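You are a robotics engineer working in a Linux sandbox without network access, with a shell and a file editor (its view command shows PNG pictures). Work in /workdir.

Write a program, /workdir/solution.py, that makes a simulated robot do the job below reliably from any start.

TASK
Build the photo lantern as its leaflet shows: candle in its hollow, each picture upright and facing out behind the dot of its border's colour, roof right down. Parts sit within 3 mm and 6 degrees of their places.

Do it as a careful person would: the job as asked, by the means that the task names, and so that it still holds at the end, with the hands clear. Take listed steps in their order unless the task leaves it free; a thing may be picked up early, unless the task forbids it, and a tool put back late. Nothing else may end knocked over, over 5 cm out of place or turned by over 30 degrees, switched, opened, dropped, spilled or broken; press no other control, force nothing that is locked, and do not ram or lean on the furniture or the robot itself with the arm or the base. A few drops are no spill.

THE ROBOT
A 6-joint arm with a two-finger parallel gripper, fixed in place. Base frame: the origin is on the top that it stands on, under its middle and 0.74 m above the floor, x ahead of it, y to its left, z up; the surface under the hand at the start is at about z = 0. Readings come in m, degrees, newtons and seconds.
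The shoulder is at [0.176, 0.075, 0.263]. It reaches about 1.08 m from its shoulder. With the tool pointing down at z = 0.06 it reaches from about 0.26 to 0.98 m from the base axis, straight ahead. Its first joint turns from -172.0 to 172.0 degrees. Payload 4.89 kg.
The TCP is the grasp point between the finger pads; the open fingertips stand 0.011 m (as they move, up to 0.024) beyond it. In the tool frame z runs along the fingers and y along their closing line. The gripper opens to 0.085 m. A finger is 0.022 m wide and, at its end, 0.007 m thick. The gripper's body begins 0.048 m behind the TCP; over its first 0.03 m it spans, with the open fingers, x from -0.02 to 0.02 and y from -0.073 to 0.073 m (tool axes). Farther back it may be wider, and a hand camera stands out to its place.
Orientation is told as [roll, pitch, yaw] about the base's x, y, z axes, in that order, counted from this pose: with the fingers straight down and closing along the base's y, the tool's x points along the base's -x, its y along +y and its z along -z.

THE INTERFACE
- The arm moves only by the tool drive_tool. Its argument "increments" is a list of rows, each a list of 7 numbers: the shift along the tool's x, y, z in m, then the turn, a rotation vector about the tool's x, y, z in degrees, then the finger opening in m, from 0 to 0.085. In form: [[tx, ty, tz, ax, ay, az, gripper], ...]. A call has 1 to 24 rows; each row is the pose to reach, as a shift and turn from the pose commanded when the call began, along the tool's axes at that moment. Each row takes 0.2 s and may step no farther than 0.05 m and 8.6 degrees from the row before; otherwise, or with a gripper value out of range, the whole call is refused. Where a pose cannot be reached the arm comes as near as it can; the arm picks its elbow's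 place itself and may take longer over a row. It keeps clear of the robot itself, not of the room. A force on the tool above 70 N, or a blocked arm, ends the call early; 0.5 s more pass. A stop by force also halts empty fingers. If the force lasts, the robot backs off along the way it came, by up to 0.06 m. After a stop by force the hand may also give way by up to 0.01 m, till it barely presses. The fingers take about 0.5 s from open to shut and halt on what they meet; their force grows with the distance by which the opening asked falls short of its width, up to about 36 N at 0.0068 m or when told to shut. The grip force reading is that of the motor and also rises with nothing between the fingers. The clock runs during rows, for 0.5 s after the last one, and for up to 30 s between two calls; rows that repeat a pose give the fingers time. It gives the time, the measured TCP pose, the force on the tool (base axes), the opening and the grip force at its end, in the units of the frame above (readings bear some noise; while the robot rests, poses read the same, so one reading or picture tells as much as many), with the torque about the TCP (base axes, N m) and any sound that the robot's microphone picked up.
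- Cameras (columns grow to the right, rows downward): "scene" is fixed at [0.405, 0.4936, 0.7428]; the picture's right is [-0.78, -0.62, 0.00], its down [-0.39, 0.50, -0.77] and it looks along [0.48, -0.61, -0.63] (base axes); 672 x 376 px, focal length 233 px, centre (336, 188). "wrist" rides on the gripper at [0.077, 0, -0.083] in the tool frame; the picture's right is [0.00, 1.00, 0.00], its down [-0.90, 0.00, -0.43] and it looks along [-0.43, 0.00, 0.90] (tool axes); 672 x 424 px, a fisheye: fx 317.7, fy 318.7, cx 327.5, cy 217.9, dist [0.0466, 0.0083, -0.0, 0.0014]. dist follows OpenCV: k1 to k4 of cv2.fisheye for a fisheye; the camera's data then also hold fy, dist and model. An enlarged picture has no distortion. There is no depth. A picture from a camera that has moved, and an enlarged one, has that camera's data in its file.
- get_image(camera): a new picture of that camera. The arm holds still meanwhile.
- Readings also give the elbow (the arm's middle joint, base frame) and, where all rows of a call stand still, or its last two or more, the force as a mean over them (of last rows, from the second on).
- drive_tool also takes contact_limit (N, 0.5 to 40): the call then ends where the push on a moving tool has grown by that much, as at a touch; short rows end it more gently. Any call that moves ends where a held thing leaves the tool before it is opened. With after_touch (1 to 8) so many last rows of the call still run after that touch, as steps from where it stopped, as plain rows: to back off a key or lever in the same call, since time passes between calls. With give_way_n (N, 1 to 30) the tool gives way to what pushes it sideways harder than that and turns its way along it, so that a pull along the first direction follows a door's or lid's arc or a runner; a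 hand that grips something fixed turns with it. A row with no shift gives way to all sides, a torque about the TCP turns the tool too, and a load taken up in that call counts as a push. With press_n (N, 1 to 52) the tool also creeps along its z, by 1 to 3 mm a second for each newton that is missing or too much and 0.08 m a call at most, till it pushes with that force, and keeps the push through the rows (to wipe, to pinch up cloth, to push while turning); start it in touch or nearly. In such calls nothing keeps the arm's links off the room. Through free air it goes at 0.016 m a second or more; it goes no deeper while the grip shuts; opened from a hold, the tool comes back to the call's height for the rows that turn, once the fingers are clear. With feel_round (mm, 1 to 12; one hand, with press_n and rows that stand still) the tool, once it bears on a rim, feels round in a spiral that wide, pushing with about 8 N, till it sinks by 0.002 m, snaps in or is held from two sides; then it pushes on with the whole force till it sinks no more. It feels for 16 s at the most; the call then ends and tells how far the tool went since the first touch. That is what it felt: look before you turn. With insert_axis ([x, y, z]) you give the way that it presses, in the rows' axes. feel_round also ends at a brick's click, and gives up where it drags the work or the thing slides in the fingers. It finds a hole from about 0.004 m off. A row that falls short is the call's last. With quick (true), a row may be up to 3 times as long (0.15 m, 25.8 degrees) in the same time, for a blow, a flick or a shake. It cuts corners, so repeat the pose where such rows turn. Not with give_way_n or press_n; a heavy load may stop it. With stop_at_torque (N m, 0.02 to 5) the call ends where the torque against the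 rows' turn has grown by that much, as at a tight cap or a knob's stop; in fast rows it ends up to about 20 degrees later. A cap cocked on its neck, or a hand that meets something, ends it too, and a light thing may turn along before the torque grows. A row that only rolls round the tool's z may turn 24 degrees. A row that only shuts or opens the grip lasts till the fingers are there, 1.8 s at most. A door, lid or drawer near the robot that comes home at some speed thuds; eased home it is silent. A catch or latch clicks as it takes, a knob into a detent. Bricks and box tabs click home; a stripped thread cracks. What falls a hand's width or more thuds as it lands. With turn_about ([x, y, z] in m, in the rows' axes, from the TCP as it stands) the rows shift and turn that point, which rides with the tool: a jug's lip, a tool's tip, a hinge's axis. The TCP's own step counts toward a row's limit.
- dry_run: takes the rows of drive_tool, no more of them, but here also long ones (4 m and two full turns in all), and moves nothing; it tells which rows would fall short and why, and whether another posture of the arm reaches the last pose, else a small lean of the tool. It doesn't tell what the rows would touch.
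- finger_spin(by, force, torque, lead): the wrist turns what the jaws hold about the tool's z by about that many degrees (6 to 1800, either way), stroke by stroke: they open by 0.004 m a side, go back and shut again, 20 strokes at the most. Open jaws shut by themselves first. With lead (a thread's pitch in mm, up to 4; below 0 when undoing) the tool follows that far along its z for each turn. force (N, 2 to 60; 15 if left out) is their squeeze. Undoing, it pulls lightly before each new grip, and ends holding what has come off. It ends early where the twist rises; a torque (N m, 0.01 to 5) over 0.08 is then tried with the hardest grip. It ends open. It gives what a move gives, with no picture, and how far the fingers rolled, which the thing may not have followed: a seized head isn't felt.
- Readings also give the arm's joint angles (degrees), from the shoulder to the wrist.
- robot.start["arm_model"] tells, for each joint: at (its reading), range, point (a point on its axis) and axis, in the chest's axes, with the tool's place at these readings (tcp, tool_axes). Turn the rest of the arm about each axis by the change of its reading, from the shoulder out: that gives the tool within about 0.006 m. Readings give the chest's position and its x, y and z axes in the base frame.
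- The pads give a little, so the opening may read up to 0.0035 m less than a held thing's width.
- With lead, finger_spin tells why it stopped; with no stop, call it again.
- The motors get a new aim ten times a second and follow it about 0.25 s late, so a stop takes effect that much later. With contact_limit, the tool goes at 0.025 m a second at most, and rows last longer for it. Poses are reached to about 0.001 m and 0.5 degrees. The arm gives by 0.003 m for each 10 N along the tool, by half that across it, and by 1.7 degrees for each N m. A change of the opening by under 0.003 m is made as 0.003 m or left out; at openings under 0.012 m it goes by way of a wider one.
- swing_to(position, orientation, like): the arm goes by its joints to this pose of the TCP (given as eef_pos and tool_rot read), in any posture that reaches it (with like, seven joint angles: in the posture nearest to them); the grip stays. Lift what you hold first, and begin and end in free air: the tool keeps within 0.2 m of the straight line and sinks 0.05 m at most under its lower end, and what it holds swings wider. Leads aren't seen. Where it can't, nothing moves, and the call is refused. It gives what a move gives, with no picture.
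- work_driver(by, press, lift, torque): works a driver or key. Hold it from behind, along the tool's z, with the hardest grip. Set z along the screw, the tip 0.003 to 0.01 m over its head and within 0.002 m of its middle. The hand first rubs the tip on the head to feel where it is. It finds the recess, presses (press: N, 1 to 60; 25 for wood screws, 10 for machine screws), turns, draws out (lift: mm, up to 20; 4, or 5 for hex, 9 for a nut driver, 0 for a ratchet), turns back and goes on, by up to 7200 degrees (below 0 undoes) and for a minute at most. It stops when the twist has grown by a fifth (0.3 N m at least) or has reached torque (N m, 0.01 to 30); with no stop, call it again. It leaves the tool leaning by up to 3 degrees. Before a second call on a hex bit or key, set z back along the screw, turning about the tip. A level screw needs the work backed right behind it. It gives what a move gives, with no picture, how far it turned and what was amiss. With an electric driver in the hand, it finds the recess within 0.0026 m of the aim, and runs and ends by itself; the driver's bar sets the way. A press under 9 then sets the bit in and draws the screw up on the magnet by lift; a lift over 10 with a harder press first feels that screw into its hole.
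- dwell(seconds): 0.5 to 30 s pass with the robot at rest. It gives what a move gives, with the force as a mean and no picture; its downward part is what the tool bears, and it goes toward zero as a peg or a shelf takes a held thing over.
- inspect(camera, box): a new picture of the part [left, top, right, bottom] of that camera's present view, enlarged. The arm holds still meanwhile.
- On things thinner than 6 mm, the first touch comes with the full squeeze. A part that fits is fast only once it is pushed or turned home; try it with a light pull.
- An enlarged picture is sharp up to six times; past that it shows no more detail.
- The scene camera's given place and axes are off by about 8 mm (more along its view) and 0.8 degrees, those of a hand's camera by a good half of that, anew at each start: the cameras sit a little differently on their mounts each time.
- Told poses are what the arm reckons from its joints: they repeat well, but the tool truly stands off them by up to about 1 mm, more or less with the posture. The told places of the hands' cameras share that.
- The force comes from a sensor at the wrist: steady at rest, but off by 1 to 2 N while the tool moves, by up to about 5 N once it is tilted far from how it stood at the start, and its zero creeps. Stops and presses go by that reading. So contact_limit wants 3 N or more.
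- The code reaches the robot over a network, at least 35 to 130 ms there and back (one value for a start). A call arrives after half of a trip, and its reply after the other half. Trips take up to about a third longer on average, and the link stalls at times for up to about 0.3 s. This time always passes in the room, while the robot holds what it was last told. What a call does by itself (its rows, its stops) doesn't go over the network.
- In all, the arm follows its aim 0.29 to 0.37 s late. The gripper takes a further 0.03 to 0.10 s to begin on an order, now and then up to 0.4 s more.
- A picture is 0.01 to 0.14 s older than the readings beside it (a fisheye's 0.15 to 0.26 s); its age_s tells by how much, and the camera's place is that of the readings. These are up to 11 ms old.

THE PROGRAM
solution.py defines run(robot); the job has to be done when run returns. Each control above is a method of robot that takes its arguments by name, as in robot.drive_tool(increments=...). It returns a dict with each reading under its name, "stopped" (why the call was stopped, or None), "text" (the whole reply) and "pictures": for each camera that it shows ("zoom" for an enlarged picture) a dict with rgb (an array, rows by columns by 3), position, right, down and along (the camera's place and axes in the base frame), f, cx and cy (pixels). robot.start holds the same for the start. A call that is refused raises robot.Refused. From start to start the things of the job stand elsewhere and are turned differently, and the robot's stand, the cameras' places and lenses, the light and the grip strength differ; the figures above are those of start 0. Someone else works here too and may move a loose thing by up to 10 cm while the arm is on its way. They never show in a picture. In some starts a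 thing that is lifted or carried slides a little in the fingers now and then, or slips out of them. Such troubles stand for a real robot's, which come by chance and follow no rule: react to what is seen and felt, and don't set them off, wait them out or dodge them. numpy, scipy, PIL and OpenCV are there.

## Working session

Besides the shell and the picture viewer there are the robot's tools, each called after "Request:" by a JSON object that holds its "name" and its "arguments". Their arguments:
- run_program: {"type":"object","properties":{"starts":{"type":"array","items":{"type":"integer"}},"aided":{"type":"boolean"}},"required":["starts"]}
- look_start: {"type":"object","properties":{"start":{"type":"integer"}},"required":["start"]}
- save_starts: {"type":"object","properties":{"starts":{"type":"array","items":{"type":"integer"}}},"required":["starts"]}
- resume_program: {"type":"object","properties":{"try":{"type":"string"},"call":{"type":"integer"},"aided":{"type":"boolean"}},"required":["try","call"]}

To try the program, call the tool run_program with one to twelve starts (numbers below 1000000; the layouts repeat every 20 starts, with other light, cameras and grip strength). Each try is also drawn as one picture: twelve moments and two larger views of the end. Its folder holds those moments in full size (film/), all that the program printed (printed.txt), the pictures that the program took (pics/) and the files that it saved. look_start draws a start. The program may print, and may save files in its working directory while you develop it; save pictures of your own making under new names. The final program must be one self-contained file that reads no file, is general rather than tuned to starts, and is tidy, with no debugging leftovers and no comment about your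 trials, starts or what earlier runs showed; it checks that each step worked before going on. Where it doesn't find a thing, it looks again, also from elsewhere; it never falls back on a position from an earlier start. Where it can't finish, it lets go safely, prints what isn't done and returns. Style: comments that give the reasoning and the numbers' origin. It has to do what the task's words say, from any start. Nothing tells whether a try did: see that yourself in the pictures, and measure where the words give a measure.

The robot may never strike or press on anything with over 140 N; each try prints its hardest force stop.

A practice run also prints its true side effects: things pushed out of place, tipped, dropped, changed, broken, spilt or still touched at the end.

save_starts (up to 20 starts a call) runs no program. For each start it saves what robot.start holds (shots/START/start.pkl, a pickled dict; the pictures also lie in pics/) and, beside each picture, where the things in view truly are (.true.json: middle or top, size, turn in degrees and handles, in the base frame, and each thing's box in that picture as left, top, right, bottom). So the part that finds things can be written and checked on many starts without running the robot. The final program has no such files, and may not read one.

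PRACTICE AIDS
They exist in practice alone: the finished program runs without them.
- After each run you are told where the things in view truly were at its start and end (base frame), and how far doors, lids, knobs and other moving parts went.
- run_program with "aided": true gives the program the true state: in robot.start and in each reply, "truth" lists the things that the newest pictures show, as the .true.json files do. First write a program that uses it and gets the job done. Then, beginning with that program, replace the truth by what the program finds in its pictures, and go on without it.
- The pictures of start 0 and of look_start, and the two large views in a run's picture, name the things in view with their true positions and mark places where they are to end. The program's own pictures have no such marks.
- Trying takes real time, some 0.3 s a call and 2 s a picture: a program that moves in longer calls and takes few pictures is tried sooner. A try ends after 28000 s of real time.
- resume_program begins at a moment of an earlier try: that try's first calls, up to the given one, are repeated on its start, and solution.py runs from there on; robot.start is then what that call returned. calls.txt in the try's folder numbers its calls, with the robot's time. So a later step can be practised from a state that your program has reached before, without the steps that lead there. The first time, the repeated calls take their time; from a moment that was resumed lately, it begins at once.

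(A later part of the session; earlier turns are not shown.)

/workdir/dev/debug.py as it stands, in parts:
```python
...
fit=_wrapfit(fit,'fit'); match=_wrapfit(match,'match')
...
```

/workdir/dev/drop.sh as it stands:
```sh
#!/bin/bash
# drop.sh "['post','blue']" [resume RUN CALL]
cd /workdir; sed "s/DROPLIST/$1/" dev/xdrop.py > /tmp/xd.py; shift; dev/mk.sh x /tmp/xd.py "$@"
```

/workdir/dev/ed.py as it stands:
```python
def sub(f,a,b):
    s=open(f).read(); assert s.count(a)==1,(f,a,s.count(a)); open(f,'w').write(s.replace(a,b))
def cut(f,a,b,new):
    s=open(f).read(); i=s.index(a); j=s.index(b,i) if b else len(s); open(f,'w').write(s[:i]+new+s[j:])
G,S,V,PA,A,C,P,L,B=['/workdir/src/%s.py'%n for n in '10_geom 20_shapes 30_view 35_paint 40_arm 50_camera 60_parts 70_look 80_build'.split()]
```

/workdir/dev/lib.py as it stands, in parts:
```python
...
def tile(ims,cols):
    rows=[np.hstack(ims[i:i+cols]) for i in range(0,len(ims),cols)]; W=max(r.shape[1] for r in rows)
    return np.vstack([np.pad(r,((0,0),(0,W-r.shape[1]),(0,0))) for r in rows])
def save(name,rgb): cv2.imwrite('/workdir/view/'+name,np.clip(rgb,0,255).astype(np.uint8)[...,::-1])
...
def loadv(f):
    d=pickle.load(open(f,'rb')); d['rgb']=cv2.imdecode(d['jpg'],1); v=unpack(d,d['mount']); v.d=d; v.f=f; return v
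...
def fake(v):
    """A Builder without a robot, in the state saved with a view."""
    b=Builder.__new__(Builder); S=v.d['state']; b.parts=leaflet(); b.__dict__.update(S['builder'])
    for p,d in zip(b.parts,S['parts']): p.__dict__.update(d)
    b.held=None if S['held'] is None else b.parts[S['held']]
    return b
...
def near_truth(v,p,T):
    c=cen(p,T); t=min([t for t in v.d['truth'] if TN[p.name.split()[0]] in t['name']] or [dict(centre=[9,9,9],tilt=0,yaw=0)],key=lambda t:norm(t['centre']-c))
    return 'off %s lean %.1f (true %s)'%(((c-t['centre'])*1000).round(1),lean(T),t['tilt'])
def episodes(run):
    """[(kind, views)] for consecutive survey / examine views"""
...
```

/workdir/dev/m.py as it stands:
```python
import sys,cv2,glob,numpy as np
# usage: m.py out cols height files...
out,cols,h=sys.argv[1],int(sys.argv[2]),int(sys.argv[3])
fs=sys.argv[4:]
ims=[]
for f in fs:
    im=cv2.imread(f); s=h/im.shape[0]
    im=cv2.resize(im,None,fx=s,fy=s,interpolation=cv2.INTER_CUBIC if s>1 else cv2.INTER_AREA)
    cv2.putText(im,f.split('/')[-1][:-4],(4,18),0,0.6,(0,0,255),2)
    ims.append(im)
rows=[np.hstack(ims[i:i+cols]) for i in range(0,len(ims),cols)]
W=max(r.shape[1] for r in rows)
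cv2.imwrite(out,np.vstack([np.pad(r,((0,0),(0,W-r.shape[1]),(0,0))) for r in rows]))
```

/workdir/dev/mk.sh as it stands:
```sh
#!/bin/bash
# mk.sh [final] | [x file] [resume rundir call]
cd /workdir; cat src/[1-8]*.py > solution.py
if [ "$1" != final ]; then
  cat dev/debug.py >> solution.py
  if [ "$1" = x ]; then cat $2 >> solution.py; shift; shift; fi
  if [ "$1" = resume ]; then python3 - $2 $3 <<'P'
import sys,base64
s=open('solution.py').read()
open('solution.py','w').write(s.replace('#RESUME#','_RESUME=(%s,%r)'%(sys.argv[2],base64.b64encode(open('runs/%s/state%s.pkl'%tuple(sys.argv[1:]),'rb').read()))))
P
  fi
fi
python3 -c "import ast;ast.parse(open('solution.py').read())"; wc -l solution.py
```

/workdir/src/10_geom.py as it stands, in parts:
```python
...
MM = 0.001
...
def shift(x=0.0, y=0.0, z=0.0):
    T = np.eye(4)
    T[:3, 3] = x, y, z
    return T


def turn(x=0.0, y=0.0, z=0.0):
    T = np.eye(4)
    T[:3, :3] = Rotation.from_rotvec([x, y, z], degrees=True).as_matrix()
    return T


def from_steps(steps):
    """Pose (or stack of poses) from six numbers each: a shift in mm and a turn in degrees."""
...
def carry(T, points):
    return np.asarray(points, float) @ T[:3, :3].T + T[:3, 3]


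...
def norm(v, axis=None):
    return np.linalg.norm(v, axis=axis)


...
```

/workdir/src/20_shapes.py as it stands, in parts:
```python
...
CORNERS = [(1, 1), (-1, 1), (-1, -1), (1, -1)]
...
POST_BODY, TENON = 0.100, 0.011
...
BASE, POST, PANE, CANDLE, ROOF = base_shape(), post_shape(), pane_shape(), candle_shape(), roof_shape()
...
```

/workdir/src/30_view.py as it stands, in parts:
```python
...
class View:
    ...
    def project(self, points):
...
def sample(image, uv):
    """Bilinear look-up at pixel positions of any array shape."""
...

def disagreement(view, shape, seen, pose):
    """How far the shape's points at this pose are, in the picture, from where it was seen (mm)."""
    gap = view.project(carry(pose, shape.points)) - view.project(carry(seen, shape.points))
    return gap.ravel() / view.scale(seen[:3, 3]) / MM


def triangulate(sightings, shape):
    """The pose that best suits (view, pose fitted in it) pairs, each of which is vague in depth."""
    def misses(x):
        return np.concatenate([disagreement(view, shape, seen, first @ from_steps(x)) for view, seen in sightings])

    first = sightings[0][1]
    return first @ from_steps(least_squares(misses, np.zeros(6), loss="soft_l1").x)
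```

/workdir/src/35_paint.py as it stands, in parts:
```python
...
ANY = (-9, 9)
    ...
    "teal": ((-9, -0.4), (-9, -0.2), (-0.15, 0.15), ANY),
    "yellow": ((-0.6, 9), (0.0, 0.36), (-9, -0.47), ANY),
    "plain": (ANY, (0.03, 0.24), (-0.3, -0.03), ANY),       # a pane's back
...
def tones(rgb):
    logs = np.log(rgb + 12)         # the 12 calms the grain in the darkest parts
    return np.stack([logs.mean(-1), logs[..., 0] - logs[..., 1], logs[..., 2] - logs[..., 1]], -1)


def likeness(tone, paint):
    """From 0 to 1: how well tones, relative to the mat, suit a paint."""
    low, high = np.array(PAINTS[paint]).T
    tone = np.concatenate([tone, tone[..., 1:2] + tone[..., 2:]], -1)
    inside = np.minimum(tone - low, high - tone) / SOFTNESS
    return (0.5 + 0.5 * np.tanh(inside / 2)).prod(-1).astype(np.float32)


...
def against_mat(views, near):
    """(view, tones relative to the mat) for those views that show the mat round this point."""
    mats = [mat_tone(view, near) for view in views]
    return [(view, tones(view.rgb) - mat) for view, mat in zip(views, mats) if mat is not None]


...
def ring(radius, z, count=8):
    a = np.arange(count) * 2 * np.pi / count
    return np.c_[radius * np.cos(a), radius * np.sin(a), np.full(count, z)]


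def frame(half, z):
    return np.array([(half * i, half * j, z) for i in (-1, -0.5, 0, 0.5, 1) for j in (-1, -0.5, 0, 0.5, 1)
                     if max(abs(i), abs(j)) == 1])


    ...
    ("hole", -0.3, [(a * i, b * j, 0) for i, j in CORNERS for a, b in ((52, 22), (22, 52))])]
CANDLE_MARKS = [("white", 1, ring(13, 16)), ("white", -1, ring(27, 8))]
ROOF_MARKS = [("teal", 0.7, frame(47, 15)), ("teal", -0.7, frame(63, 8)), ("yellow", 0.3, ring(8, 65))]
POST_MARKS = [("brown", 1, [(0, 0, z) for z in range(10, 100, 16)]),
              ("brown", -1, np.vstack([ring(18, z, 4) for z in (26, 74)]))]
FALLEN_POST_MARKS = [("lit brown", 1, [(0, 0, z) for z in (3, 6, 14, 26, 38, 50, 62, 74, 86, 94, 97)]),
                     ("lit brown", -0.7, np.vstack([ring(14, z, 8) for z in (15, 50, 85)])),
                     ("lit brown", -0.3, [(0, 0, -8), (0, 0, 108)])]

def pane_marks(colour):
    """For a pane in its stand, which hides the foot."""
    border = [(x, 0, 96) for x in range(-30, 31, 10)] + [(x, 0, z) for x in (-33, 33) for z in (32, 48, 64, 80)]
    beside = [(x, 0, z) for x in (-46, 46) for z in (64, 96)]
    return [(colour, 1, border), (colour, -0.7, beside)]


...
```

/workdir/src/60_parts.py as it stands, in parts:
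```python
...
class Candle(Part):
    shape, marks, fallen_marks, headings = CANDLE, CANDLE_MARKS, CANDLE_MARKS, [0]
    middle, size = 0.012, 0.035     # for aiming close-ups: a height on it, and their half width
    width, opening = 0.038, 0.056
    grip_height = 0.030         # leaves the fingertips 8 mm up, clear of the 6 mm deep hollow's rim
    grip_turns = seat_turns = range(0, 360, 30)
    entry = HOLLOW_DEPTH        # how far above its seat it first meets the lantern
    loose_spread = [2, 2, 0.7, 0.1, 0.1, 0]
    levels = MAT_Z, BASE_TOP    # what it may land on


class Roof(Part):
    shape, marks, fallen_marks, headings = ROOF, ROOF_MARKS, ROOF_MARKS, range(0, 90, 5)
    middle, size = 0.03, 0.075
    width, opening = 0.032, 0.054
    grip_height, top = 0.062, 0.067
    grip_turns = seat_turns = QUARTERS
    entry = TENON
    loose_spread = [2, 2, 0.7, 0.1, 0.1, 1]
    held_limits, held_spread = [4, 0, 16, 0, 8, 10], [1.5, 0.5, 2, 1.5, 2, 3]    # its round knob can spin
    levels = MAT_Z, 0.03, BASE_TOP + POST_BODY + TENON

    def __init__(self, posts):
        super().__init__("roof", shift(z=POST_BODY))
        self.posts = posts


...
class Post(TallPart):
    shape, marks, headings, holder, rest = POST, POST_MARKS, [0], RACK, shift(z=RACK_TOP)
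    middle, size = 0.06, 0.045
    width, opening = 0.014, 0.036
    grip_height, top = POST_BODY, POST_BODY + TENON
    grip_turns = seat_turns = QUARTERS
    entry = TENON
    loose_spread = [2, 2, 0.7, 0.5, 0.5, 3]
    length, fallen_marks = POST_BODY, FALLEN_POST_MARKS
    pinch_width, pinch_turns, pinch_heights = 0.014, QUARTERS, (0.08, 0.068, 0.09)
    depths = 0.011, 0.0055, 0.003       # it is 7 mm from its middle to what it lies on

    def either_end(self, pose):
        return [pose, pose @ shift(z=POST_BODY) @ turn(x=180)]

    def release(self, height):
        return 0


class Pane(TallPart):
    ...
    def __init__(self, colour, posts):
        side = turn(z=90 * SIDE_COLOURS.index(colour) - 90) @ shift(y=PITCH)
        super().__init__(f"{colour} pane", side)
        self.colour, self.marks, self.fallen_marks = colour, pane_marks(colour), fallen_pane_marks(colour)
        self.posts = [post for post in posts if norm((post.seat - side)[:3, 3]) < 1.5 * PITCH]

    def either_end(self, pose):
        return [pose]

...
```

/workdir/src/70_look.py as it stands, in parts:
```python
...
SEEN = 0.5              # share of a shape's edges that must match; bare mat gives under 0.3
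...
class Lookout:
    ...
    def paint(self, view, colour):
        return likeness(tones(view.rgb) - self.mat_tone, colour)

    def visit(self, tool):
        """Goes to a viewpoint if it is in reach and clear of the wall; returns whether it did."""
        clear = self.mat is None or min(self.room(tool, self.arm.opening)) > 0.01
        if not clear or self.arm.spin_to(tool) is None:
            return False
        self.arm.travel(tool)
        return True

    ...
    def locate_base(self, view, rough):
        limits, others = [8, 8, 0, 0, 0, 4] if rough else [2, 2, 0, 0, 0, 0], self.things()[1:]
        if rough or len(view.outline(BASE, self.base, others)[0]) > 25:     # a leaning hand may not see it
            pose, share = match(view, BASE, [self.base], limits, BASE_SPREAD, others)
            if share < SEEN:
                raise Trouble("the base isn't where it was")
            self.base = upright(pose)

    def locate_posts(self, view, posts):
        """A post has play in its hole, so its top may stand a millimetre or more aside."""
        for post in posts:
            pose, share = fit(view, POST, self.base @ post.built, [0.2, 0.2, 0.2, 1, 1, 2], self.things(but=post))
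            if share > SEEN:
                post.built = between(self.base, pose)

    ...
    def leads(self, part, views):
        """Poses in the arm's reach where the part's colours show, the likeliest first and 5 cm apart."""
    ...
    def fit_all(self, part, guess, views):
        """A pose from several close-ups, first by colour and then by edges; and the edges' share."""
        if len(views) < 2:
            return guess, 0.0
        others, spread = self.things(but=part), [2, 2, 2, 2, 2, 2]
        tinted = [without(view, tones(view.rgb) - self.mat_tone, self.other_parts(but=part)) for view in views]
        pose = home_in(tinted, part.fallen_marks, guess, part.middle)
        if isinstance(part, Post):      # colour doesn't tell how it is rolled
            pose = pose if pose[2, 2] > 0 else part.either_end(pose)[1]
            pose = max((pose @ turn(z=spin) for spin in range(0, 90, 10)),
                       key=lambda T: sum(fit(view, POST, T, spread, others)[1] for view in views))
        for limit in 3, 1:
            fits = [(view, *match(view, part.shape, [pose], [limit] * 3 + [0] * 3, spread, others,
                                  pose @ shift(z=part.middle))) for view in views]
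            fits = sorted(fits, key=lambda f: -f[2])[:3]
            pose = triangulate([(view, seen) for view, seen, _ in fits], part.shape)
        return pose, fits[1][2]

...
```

Request:
{"name": "run_program", "arguments": {"starts": [5,11], "aided": true}}

```text
start 5: the program ran to its end; ended at 585 s after 515 calls; force stops 0; side effects: none; picture: runs/035_start5/film.png
truly, at the start (base frame, m): plaster lantern base middle [0.391, -0.32, 0.022], turned 102.0 degrees; battery candle middle [0.597, -0.258, 0.027], turned -43.0 degrees; grooved post middle [0.776, -0.378, 0.073], turned 180.0 degrees; grooved post middle [0.722, -0.378, 0.073], turned 180.0 degrees; grooved post middle [0.668, -0.378, 0.073], turned 180.0 degrees; grooved post middle [0.614, -0.378, 0.073], turned 180.0 degrees; lake pane middle [0.135, -0.416, 0.058], turned 180.0 degrees; sunset pane middle [0.255, -0.416, 0.058], turned 180.0 degrees; daisy pane middle [0.255, -0.301, 0.058], turned 180.0 degrees; poppy pane middle [0.135, -0.301, 0.058], turned 180.0 degrees; lantern roof middle [0.695, -0.253, 0.043], turned 180.0 degrees; photo lantern project board middle [0.44, -0.333, 0.013], turned 180.0 degrees
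truly, at the end (base frame, m): plaster lantern base middle [0.391, -0.32, 0.022], turned 102.0 degrees; battery candle middle [0.532, -0.218, 0.027], turned -40.0 degrees; grooved post middle [0.36, -0.368, 0.085], turned 102.0 degrees; grooved post middle [0.422, -0.272, 0.085], turned 102.0 degrees; grooved post middle [0.439, -0.351, 0.085], turned 102.0 degrees; grooved post middle [0.343, -0.289, 0.085], turned 102.0 degrees; sunset pane middle [0.399, -0.359, 0.084], turned 12.0 degrees; lantern roof middle [0.391, -0.32, 0.169], turned 102.0 degrees; photo lantern project board middle [0.44, -0.333, 0.013], turned 180.0 degrees; photo lantern leaflet middle [0.386, -0.624, 0.133], turned 179.0 degrees
the candle isn't where it was
The lantern is built.

start 11: the program ran to its end; ended at 622 s after 571 calls; force stops 0; side effects: none; picture: runs/035_start11/film.png
truly, at the start (base frame, m): plaster lantern base middle [0.454, -0.07, 0.022], turned 43.0 degrees; battery candle middle [0.497, 0.115, 0.027], turned -87.0 degrees; grooved post middle [0.728, 0.19, 0.073], turned -135.0 degrees; grooved post middle [0.69, 0.152, 0.073], turned -135.0 degrees; grooved post middle [0.651, 0.114, 0.073], turned -135.0 degrees; grooved post middle [0.613, 0.076, 0.073], turned -135.0 degrees; lake pane middle [0.299, -0.288, 0.058], turned -135.0 degrees; sunset pane middle [0.385, -0.204, 0.058], turned -135.0 degrees; daisy pane middle [0.304, -0.122, 0.058], turned -135.0 degrees; poppy pane middle [0.218, -0.206, 0.058], turned -135.0 degrees; lantern roof middle [0.612, 0.203, 0.043], turned -45.0 degrees; photo lantern project board middle [0.458, -0.014, 0.013], turned -135.0 degrees
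truly, at the end (base frame, m): plaster lantern base middle [0.454, -0.07, 0.022], turned 43.0 degrees; grooved post middle [0.397, -0.068, 0.085], turned 133.0 degrees; grooved post middle [0.51, -0.072, 0.085], turned -137.0 degrees; grooved post middle [0.455, -0.013, 0.085], turned 133.0 degrees; lake pane middle [0.426, -0.04, 0.084], turned -136.0 degrees; daisy pane middle [0.482, -0.042, 0.084], turned 134.0 degrees; lantern roof middle [0.454, -0.07, 0.169], turned -137.0 degrees; photo lantern project board middle [0.458, -0.014, 0.013], turned -135.0 degrees; photo lantern leaflet middle [0.645, -0.23, 0.133], turned -135.0 degrees
The lantern is built.
```

```bash
cd /workdir; for r in 035_start5 035_start11; do grep "EMPTY\| measure \|TROUBLE" runs/$r/log.txt | awk '/EMPTY [a-z]/{printf "\n%s %s:",$3,$4} /EMPTY ->/{printf " => %s | ",$4 $5 $6 $7} /measure/{printf " %s",$(NF-2)} /TROUBLE/{print}'; done
```

```text
candle : 0.30 0.41 1.00 0.40 => [1.74-0.75-0.11 |   80.2   !! TROUBLE in take the candle isn't where it was at [ 597.6 -258.7   88.8]
  80.2   !! TROUBLE in pick the candle isn't where it was at [ 597.6 -258.7   88.8]
  80.2   !! TROUBLE in install the candle isn't where it was at [ 597.6 -258.7   88.8]

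candle : 0.42 0.33 0.25 0.38 0.38 0.36 => None |  0.38 0.40 0.57 0.41
post 1: 0.06 0.07 0.10 0.11 0.10 0.16 => None |  0.97 0.97
post 2: 0.08 0.11 0.05 0.08 0.07 0.13 => None |  0.95 0.93
post 3: 0.08 0.09 0.11 0.14 0.09 0.12 => None |  0.93 0.93
post 4: 0.07 0.10 0.09 0.12 0.05 0.07 => None |  0.99 0.99
blue pane: 0.20 0.21 0.08 0.22 0.07 0.26 => None |  0.81 0.75
orange pane: 0.12 0.25 0.29 0.40 0.25 0.42 => None |  0.96 0.87
green pane: 0.12 0.16 0.15 0.21 0.16 0.26 => None |  0.85 0.73
red pane: 0.06 0.21 0.20 0.40 0.18 0.35 => None |  0.91 0.86
roof : 0.09 0.13 0.13 0.21 0.13 0.12 => None |  0.97 0.98
candle : 0.17 0.40 0.33 0.41 0.20 0.41 => None |  1.00 0.70
post 1: 0.16 0.15 0.06 0.15 0.09 0.10 => None |  0.88 0.89
post 2: 0.04 0.07 0.07 0.11 0.13 0.18 => None |  0.96 0.96
post 3: 0.05 0.09 0.02 0.09 0.09 0.14 => None |  0.95 0.77
post 4: 0.10 0.12 0.07 0.15 0.09 0.09 => None |  0.90 0.90
blue pane: 0.09 0.29 0.25 0.39 0.17 0.36 => None |  0.78 0.62
orange pane: 0.08 0.19 0.18 0.36 0.20 0.34 => None |  0.99 0.90
green pane: 0.08 0.17 0.14 0.27 0.09 0.29 => None |  0.85 0.69
red pane: 0.04 0.23 0.17 0.33 0.19 0.32 => None |  0.88 0.82
roof : 0.30 0.25 0.26 0.25 0.25 0.25 => None |  0.99 0.99
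```

```bash
cd /workdir; grep -n "measure CANDLE" runs/035_start5/log.txt runs/035_start11/log.txt | cut -c1-150; T=$(grep "fit .* measure CANDLE" runs/035_start5/log.txt | awk '{print "runs/035_start5/v"$3".jpg"}'); U=$(grep "fit .* measure CANDLE" runs/035_start11/log.txt | tail -1| awk '{print "runs/035_start11/v"$3".jpg"}'); python3 dev/m.py view/a.png 4 330 $T $U
```

```text
runs/035_start5/log.txt:23:  66.1     fit 015 measure CANDLE [-0.52 -0.87 -0.24  0.22 -0.12  0.  ] share 0.30 n 40
runs/035_start5/log.txt:24:  66.1     match 015 measure CANDLE [-0.31 -0.66  3.95 -0.02 -0.   -0.  ] share 0.41 n 58
runs/035_start5/log.txt:26:  69.7     fit 016 measure CANDLE [ 1.74 -0.75 -0.11  0.26  0.53 -0.  ] share 1.00 n 40
runs/035_start5/log.txt:27:  69.7     match 016 measure CANDLE [ 0.66 -0.25  3.96 -0.06 -0.03  0.  ] share 0.40 n 58
runs/035_start5/log.txt:48:  86.8     fit 020 measure CANDLE [ 1.03  0.55 -0.3  -0.14  0.22 -0.  ] share 0.42 n 40
runs/035_start5/log.txt:49:  86.8     match 020 measure CANDLE [ 0.68  0.12  3.93  0.06  0.11 -0.  ] share 0.33 n 58
runs/035_start5/log.txt:51:  90.5     fit 021 measure CANDLE [-0.2   0.71 -0.19 -0.15 -0.03  0.  ] share 0.25 n 40
runs/035_start5/log.txt:52:  90.5     match 021 measure CANDLE [-0.21  0.66  3.93 -0.02  0.07 -0.  ] share 0.38 n 58
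runs/035_start5/log.txt:54:  97.0     fit 022 measure CANDLE [ 0.29 -1.17 -0.3   0.27  0.04  0.  ] share 0.38 n 40
runs/035_start5/log.txt:55:  97.0     match 022 measure CANDLE [ 0.27 -0.67  3.96  0.1   0.1  -0.  ] share 0.36 n 58
runs/035_start5/log.txt:60:  98.5     fit 023 measure CANDLE [ 0.27 -1.16 -0.27  0.29  0.04  0.  ] share 0.38 n 40
runs/035_start5/log.txt:61:  98.5     match 023 measure CANDLE [ 0.23 -0.68  3.96 -0.01 -0.04 -0.  ] share 0.40 n 58
runs/035_start5/log.txt:63: 102.2     fit 024 measure CANDLE [ 1.41  0.71 -0.43 -0.22  0.22 -0.  ] share 0.57 n 40
runs/035_start5/log.txt:64: 102.2     match 024 measure CANDLE [ 0.66  0.21  3.95  0.01  0.01 -0.  ] share 0.41 n 58
runs/035_start11/log.txt:23:  64.7     fit 015 measure CANDLE [ 0.36 -0.28 -0.1   0.07  0.1  -0.  ] share 0.17 n 40
runs/035_start11/log.txt:24:  64.7     match 015 measure CANDLE [ 0.63 -0.18  3.95 -0.02  0.08 -0.  ] share 0.40 n 58
runs/035_start11/log.txt:26:  68.2     fit 016 measure CANDLE [ 0.26  0.63 -0.13 -0.18  0.07 -0.  ] share 0.33 n 40
runs/035_start11/log.txt:27:  68.2     match 016 measure CANDLE [ 0.25  0.67  3.94 -0.18  0.02 -0.  ] share 0.41 n 58
runs/035_start11/log.txt:29:  74.6     fit 017 measure CANDLE [-0.31 -0.82 -0.18  0.22 -0.09 -0.  ] share 0.20 n 40
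runs/035_start11/log.txt:30:  74.6     match 017 measure CANDLE [-0.21 -0.61  3.94 -0.05  0.05 -0.  ] share 0.41 n 58
runs/035_start11/log.txt:61: 118.5     fit 024 measure CANDLE [ 0.24  0.19 -0.37  0.23  0.23  0.  ] share 1.00 n 40
runs/035_start11/log.txt:62: 118.5     match 024 measure CANDLE [-0.47  0.69  3.77 -0.43 -0.09 -0.  ] share 0.70 n 60
```

View /workdir/view/a.png

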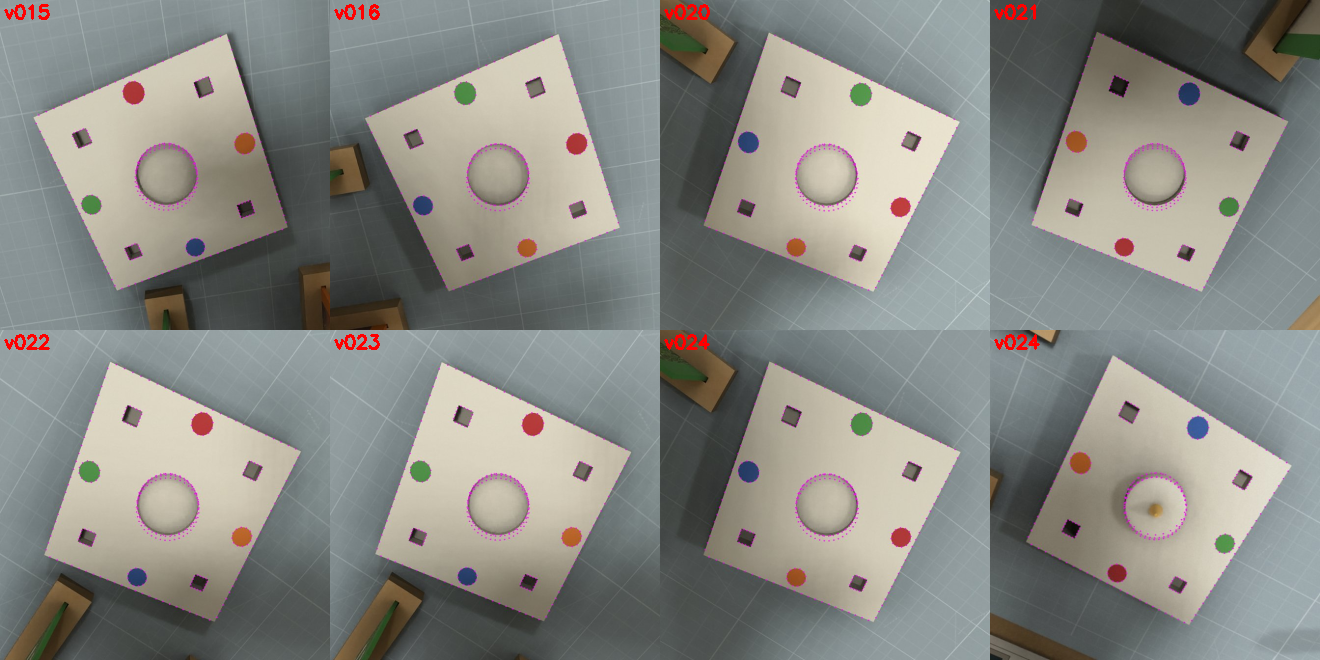

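```bash
cd /workdir; cat > /tmp/p.py <<'E'
exec(open('dev/lib.py').read())
import re
ims=[]
for run in sorted(glob.glob('runs/02[58]_*'))+['runs/035_start11']:
    L=[l for l in open(run+'/log.txt') if 'fit' in l and 'measure CANDLE' in l]
    if not L: continue
    v=loadv(run+'/v%s.pkl'%L[-1].split()[2]); S=v.d['state']['builder']; T=S['base']@shift(z=-.006)
    tone=tones(v.rgb)-S['mat_tone']
    uv=v.project(carry(T,[(0,0,z*MM) for z in (20,23,26,29,32)])); t=sample(tone.astype(np.float32),uv)
    print(run[5:],likeness(t,'yellow').round(2),t[2],t[3],sample(tone.astype(np.float32),v.project(carry(T,[(0.012,0,.016)])))[0])
    c=uv[2].astype(int); ims.append(cv2.resize(v.rgb[c[1]-50:c[1]+50,c[0]-50:c[0]+50],(160,160)))
save('a.png',tile(ims,8))
E
python3 /tmp/p.py
```

```text
025_start12 [0.93 0.92 0.91 0.97 0.95] [-0.32  0.3  -0.62] [-0.1   0.26 -0.59] [ 0.13  0.11 -0.11]
025_start13 [0.92 0.9  0.91 0.94 0.93] [-0.35  0.29 -0.58] [-0.33  0.28 -0.59] [ 0.09  0.1  -0.12]
025_start14 [0.95 0.95 0.92 0.93 0.95] [-0.27  0.29 -0.57] [-0.25  0.28 -0.56] [ 0.16  0.09 -0.08]
025_start15 [0.91 0.9  0.91 0.91 0.94] [-0.36  0.29 -0.59] [-0.37  0.29 -0.59] [ 0.16  0.09 -0.09]
025_start16 [0.93 0.94 0.93 0.94 0.96] [-0.25  0.29 -0.57] [-0.26  0.28 -0.58] [ 0.16  0.1  -0.1 ]
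025_start17 [0.94 0.94 0.94 0.94 0.91] [-0.23  0.29 -0.59] [-0.24  0.29 -0.59] [ 0.31  0.1  -0.1 ]
025_start18 [0.93 0.9  0.92 0.95 0.97] [-0.35  0.29 -0.57] [-0.26  0.28 -0.58] [ 0.07  0.1  -0.09]
025_start19 [0.92 0.88 0.93 0.91 0.95] [-0.36  0.29 -0.59] [-0.37  0.29 -0.61] [ 0.1   0.11 -0.11]
025_start23 [0.94 0.93 0.94 0.95 0.95] [-0.28  0.28 -0.57] [-0.29  0.28 -0.59] [ 0.14  0.1  -0.11]
025_start24 [0.91 0.92 0.94 0.93 0.93] [-0.24  0.29 -0.58] [-0.23  0.29 -0.58] [ 0.27  0.1  -0.11]
025_start25 [0.92 0.93 0.9  0.94 0.93] [-0.26  0.29 -0.55] [-0.27  0.29 -0.59] [ 0.26  0.07 -0.07]
025_start26 [0.92 0.93 0.94 0.96 0.96] [-0.28  0.29 -0.59] [-0.24  0.27 -0.59] [ 0.16  0.1  -0.09]
028_start0 [0.78 0.71 0.83 0.7  0.93] [-0.47  0.28 -0.56] [-0.52  0.3  -0.64] [ 0.09  0.1  -0.1 ]
028_start10 [0.89 0.89 0.89 0.88 0.88] [-0.38  0.3  -0.58] [-0.38  0.3  -0.58] [ 0.15  0.1  -0.1 ]
028_start2 [0.9  0.95 0.94 0.93 0.94] [-0.27  0.29 -0.59] [-0.25  0.29 -0.57] [ 0.18  0.06 -0.09]
035_start11 [0.82 0.76 0.8  0.87 0.94] [-0.5   0.29 -0.61] [-0.39  0.3  -0.62] [ 0.09  0.11 -0.12]
```

```bash
cd /workdir; python3 - <<'E'
exec(open('dev/ed.py').read())
sub(PA,'"yellow": ((-0.6, 9)','"yellow": ((-0.7, 9)')
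sub(PA,'''CANDLE_MARKS = [("white", 1, ring(13, 16)), ("white", -1, ring(27, 8))]
''','''CANDLE_MARKS = [("white", 1, ring(13, 16)), ("white", -1, ring(27, 8))]
FLAME = [(0, 0, z) for z in (22, 26, 30)]
FALLEN_CANDLE_MARKS = [("white", 0.5, ring(13, 16)), ("white", -0.4, ring(27, 8)), ("yellow", 0.8, FLAME),
                       ("yellow", -0.8, ring(11, 16))]
''')
cut(PA,"FALLEN_POST_MARKS =","\n\ndef pane_marks",'''FALLEN_POST_MARKS = [("lit brown", 1, np.vstack([ring(4, z, 3) for z in (3, 6, 20, 35, 50, 65, 80, 94, 97)])),
                     ("lit brown", -0.7, np.vstack([ring(12, z, 8) for z in (10, 50, 90)])),
                     ("lit brown", -0.3, [(0, 0, z) for z in (-9, -4, 104, 109)])]
''')
sub(P,"    shape, marks, fallen_marks, headings = CANDLE, CANDLE_MARKS, CANDLE_MARKS, [0]\n","    shape, marks, fallen_marks, headings = CANDLE, CANDLE_MARKS, FALLEN_CANDLE_MARKS, [0]\n    telltale = \"yellow\", FLAME      # the paint and points that tell it from a like outline: the empty hollow\n")
sub(P,"ROOF, ROOF_MARKS, ROOF_MARKS, range(0, 90, 5)\n","ROOF, ROOF_MARKS, ROOF_MARKS, range(0, 90, 5)\n    telltale = \"teal\", frame(47, 15)\n")
sub(P,"    length, fallen_marks = POST_BODY, FALLEN_POST_MARKS\n","    length, fallen_marks = POST_BODY, FALLEN_POST_MARKS\n    telltale = \"lit brown\", [(5.5 * i, 5.5 * j, z) for i, j in CORNERS for z in (50, 97)]\n")
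sub(P,"        self.posts = [post for post in posts if","        self.telltale = colour, [(x, 0, 95) for x in range(-24, 25, 8)]\n        self.posts = [post for post in posts if")
sub(L,'''    def visit(self, tool):''','''    def has_paint(self, part, view, pose):
        colour, points = part.telltale
        return sample(self.paint(view, colour), view.project(carry(pose, np.array(points) * MM))).mean() > 0.35

    def visit(self, tool):''')
sub(L,"""            if share > SEEN:
                return view,""","""            if share > SEEN and self.has_paint(part, view, pose):
                return view,""")
sub(L,"""        if share < SEEN:
            return False
        if isinstance(part, Post) and lean""","""        if share < SEEN or sum(self.has_paint(part, view, pose) for view in views) < 2:
            return False
        if isinstance(part, Post) and lean""")
E
cat > dev/s5.py <<'E'
exec(open('dev/lib.py').read())
import collections
R=collections.defaultdict(list)
for run in sorted(glob.glob('runs/02[58]_*'))+['runs/035_start11']:
    cur=None
    for l in open(run+'/log.txt'):
        w=l.split()
        if len(w)>2 and w[1]=='check': cur=' '.join(w[2:])
        if len(w)>2 and w[1] in('EMPTY','install'): cur=None
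        if cur and 'fit' in l and ' measure ' in l:
            v=loadv(run+'/v%s.pkl'%w[2]); b=fake(v); p=[p for p in b.parts if p.name==cur][0]; c,pts=p.telltale
            R[cur.split()[0]].append(sample(b.paint(v,c),v.project(carry(b.base@p.seat,np.array(pts)*MM))).mean())
for k,v in R.items(): print(k,np.sort(v)[:10].round(2),len(v))
E
python3 dev/s5.py
cat > dev/s6.py <<'E'
exec(open('dev/lib.py').read())
for run in sys.argv[1:]:
  guess=None
  for k,fs in episodes(run):
    vs=[loadv(f) for f in fs]; b=fake(vs[0]); p=[p for p in b.parts if p.built is None][0]
    if k=='survey':
        Ld=list(itertools.islice(b.leads(p,against_mat(vs,b.base[:3,3])),2)); guess=Ld[0][1]
        print(run,fs[0][-8:],p.name,['%.2f'%s for s,_ in Ld],near_truth(vs[0],p,guess)); continue
    g=vs[0].d.get('guess',guess); guess=None
    if g is None or norm(vs[0].project(carry(g,[0,0,p.middle]))-vs[0].size/2)>150: continue
    t=time.time(); T,share=b.fit_all(p,g,vs)
    print('     examine',fs[0][-8:],'share %.2f'%share,sum(b.has_paint(p,v,T) for v in vs),near_truth(vs[0],p,T),'%.0fs'%(time.time()-t))
E
python3 dev/s6.py 029_start0 030_start0
```

```text
candle [0.87 0.9  0.92 0.92 0.92 0.93 0.93 0.93 0.93 0.94] 16
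post [0.33 0.35 0.37 0.39 0.4  0.41 0.42 0.43 0.44 0.45] 63
blue [1. 1. 1. 1. 1. 1. 1. 1. 1. 1.] 15
orange [0.99 1.   1.   1.   1.   1.   1.   1.   1.   1.  ] 15
green [1. 1. 1. 1. 1. 1. 1. 1. 1. 1.] 15
red [1. 1. 1. 1. 1. 1. 1. 1. 1. 1.] 15
roof [0.98 0.98 0.98 0.98 0.98 0.98 0.98 0.98 0.99 0.99] 14
029_start0 v004.pkl candle ['0.85', '0.28'] off [ 0.4 -0.5 -0.5] lean 0.0 (true 0)
     examine v008.pkl share 0.98 3 off [ 0.3 -0.3  0.8] lean 0.5 (true 0) 2s
029_start0 v021.pkl post 1 ['0.29'] off [ 3.8 -1.6  3. ] lean 0.0 (true 1)
029_start0 v031.pkl post 1 ['0.32'] off [-0.1  4.5  0. ] lean 0.0 (true 0)
     examine v035.pkl share 0.78 4 off [  0.5   0.2 -10.8] lean 0.1 (true 0) 3s
029_start0 v048.pkl post 2 ['0.43', '0.24'] off [-1.3 -1.3 -0.9] lean 76.0 (true 104)
029_start0 v061.pkl post 2 ['0.46', '0.17'] off [ -0.6  -1.  -13. ] lean 90.0 (true 104)
029_start0 v075.pkl post 2 ['0.45'] off [-4.7  3.1 -0.9] lean 76.0 (true 104)
029_start0 v085.pkl post 2 ['0.45', '0.09'] off [-0.9 -0.5 -0.9] lean 76.0 (true 104)
030_start0 v005.pkl post 1 ['0.49', '0.21'] off [1.9 1.  0. ] lean 90.0 (true 90)
     examine v009.pkl share 0.93 4 off [ 0.3 -0.   0. ] lean 90.0 (true 90) 3s
030_start0 v032.pkl post 3 ['0.39'] off [-1.   0.3  0. ] lean 0.0 (true 0)
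     examine v036.pkl share 0.62 3 off [  2.6  -2.7 -12.3] lean 1.3 (true 0) 3s
030_start0 v087.pkl roof ['0.92', '0.15'] off [ 1.4  0.1 -0.5] lean 0.0 (true 0)
     examine v091.pkl share 1.00 4 off [ 0.9 -0.1 -0.8] lean 0.1 (true 0) 3s
```

```bash
cd /workdir; cat > /tmp/p.py <<'E'
exec(open('dev/lib.py').read())
ims=[]
for f in ['030_start0/v036','030_start0/v037','030_start0/v038','030_start0/v009','028_start2/v028','028_start10/v028']:
    v=loadv('runs/%s.pkl'%f); b=fake(v); t=cv2.blur((tones(v.rgb)-b.mat_tone).astype(np.float32),(3,3))
    r=lambda x:cv2.resize(np.float32(x if x.ndim==3 else np.repeat(x[...,None],3,2)),(330,330))
    ims+=[r(v.rgb),r(b.paint(v,'lit brown')*255),r(128+(t[...,1]+t[...,2])*600),r(128+(t[...,1]-.25)*600)]
save('a.png',tile(ims[:8]+ims[12:20],4))
E
python3 /tmp/p.py
```

```text
(no output)
```

View /workdir/view/a.png

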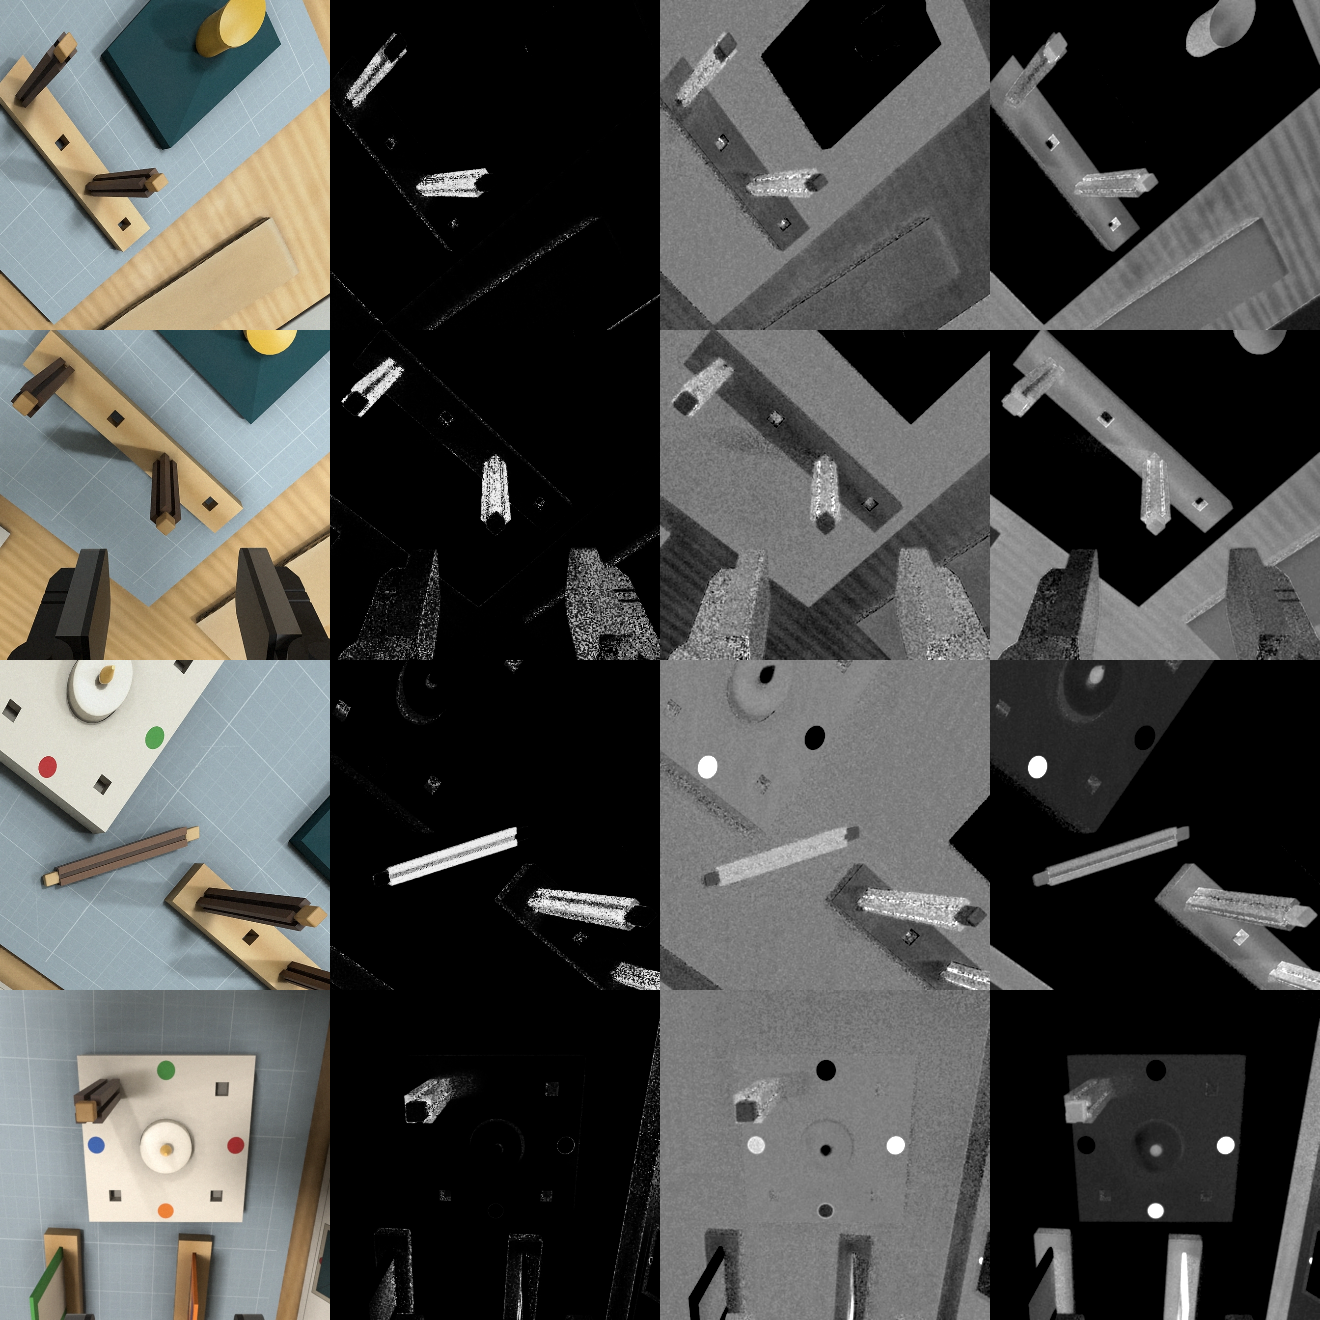

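```bash
cd /workdir; python3 - <<'E'
exec(open('dev/ed.py').read())
sub(PA,'''    "teal":''','''    "wood": (ANY, (0.15, 0.5), (-0.7, -0.28), (-9, 0)),     # its tenons
    "teal":''')
cut(PA,"FALLEN_POST_MARKS =","\n\ndef pane_marks",'''FALLEN_POST_MARKS = [("lit brown", 1, np.vstack([ring(4, z, 3) for z in range(8, 100, 14)])),
                     ("lit brown", -0.7, np.vstack([ring(12, z, 8) for z in (10, 50, 90)])),
                     ("wood", 0.3, [(0, 0, z) for z in (-9, -3, 103, 109)])]
''')
sub(P,'''"lit brown", [(5.5 * i, 5.5 * j, z) for i, j in CORNERS for z in (50, 97)]''','''"lit brown", [(5.5 * i, 5.5 * j, z) for i, j in CORNERS for z in (20, 50)]''')
cut(L,"        if isinstance(part, Post):      # colour doesn't","        for limit in 3, 1:",'''        if isinstance(part, Post):      # colour doesn't tell how it is rolled, and its ends only roughly
            pose = pose if pose[2, 2] > 0 else part.either_end(pose)[1]
            rolls, slides = [turn(z=a) for a in range(0, 90, 10)], [shift(z=z * MM) for z in range(-10, 11, 2)]
            for moves in rolls, slides:
                fits = [[(view, *fit(view, POST, pose @ move, spread, others)) for view in views] for move in moves]
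                pose = triangulate(max(fits, key=lambda row: sum(share for _, _, share in row)), POST)
''')
sub(L,"""            pose = triangulate([(view, seen) for view, seen, _ in fits], part.shape)""","""            pose = triangulate(fits, part.shape)""")
cut(V,"\n\ndef disagreement","def disagreement","\n")
cut(V,"def triangulate",None,'''def triangulate(fits, shape):
    """The pose that best suits (view, pose, share) fits, each of which is vague in depth."""
    def misses(x):
        return np.concatenate([share ** 2 * disagreement(view, shape, seen, first @ from_steps(x))
                               for view, seen, share in fits])

    first = fits[0][1]
    return first @ from_steps(least_squares(misses, np.zeros(6), loss="soft_l1").x)
''')
E
python3 dev/s5.py | grep post; python3 dev/s6.py 029_start0 030_start0
```

```text
post [0.3  0.33 0.34 0.35 0.37 0.39 0.39 0.39 0.4  0.41] 63
029_start0 v004.pkl candle ['0.85', '0.28'] off [ 0.4 -0.5 -0.5] lean 0.0 (true 0)
     examine v008.pkl share 0.98 3 off [ 0.3 -0.3  0.9] lean 0.5 (true 0) 2s
029_start0 v021.pkl post 1 ['0.55', '0.24'] off [-0.2  2.4  3. ] lean 0.0 (true 1)
029_start0 v031.pkl post 1 ['0.68', '0.22'] off [-0.1  0.5  0. ] lean 0.0 (true 0)
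     examine v035.pkl share 0.99 3 off [ 0.6 -0.3 -0.7] lean 0.5 (true 0) 5s
029_start0 v048.pkl post 2 ['0.65', '0.40'] off [ -9.3  14.7 -13. ] lean 90.0 (true 104)
029_start0 v061.pkl post 2 ['0.66', '0.47'] off [ -8.6  15.  -13. ] lean 90.0 (true 104)
029_start0 v075.pkl post 2 ['0.67', '0.31'] off [-4.7  7.1 -0.9] lean 76.0 (true 104)
029_start0 v085.pkl post 2 ['0.64', '0.44'] off [ -8.9  15.5 -13. ] lean 90.0 (true 104)
030_start0 v005.pkl post 1 ['0.66', '0.22'] off [-2.1  5.   0. ] lean 90.0 (true 90)
     examine v009.pkl share 0.93 4 off [ 0.3 -0.2 -0.3] lean 90.1 (true 90) 3s
030_start0 v032.pkl post 3 ['0.74', '0.44'] off [3.  0.3 0. ] lean 0.0 (true 0)
     examine v036.pkl share 0.92 4 off [ 0.5 -0.1 -0.6] lean 0.2 (true 0) 3s
030_start0 v087.pkl roof ['0.92', '0.15'] off [ 1.4  0.1 -0.5] lean 0.0 (true 0)
     examine v091.pkl share 1.00 4 off [ 0.9 -0.1 -0.8] lean 0.1 (true 0) 2s
```

```bash
cd /workdir; python3 - <<'E'
exec(open('dev/ed.py').read())
sub(L,"""        colour, points = part.telltale
        return sample(self.paint(view, colour), view.project(carry(pose, np.array(points) * MM))).mean() > 0.35
""","""        \"\"\"Whether three of its telltale points show its paint; the others may be hidden.\"\"\"
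        colour, points = part.telltale
        paint = sample(cv2.blur(self.paint(view, colour), (5, 5)), view.project(carry(pose, np.array(points) * MM)))
        return np.sort(paint)[-3:].mean() > 0.4
""")
sub(P,"for z in (20, 50)]","for z in (20, 50, 80)]")
sub(PA,'("wood", 0.3,','("wood", 0.25,')
sub('dev/s5.py',"sample(b.paint(v,c),v.project(carry(b.base@p.seat,np.array(pts)*MM))).mean()","np.sort(sample(cv2.blur(b.paint(v,c),(5,5)),v.project(carry(b.base@p.seat,np.array(pts)*MM))))[-3:].mean()")
E
python3 dev/s5.py; dev/drop.sh "['candle','post','blue','orange','green','red','roof']"
```

```text
candle [0.88 0.88 0.91 0.92 0.92 0.92 0.93 0.93 0.93 0.93] 16
post [0.42 0.51 0.52 0.53 0.56 0.57 0.58 0.6  0.61 0.61] 63
blue [1. 1. 1. 1. 1. 1. 1. 1. 1. 1.] 15
orange [0.99 1.   1.   1.   1.   1.   1.   1.   1.   1.  ] 15
green [1. 1. 1. 1. 1. 1. 1. 1. 1. 1.] 15
red [1. 1. 1. 1. 1. 1. 1. 1. 1. 1.] 15
roof [0.99 0.99 0.99 0.99 0.99 0.99 0.99 0.99 0.99 0.99] 14
1799 solution.py
```

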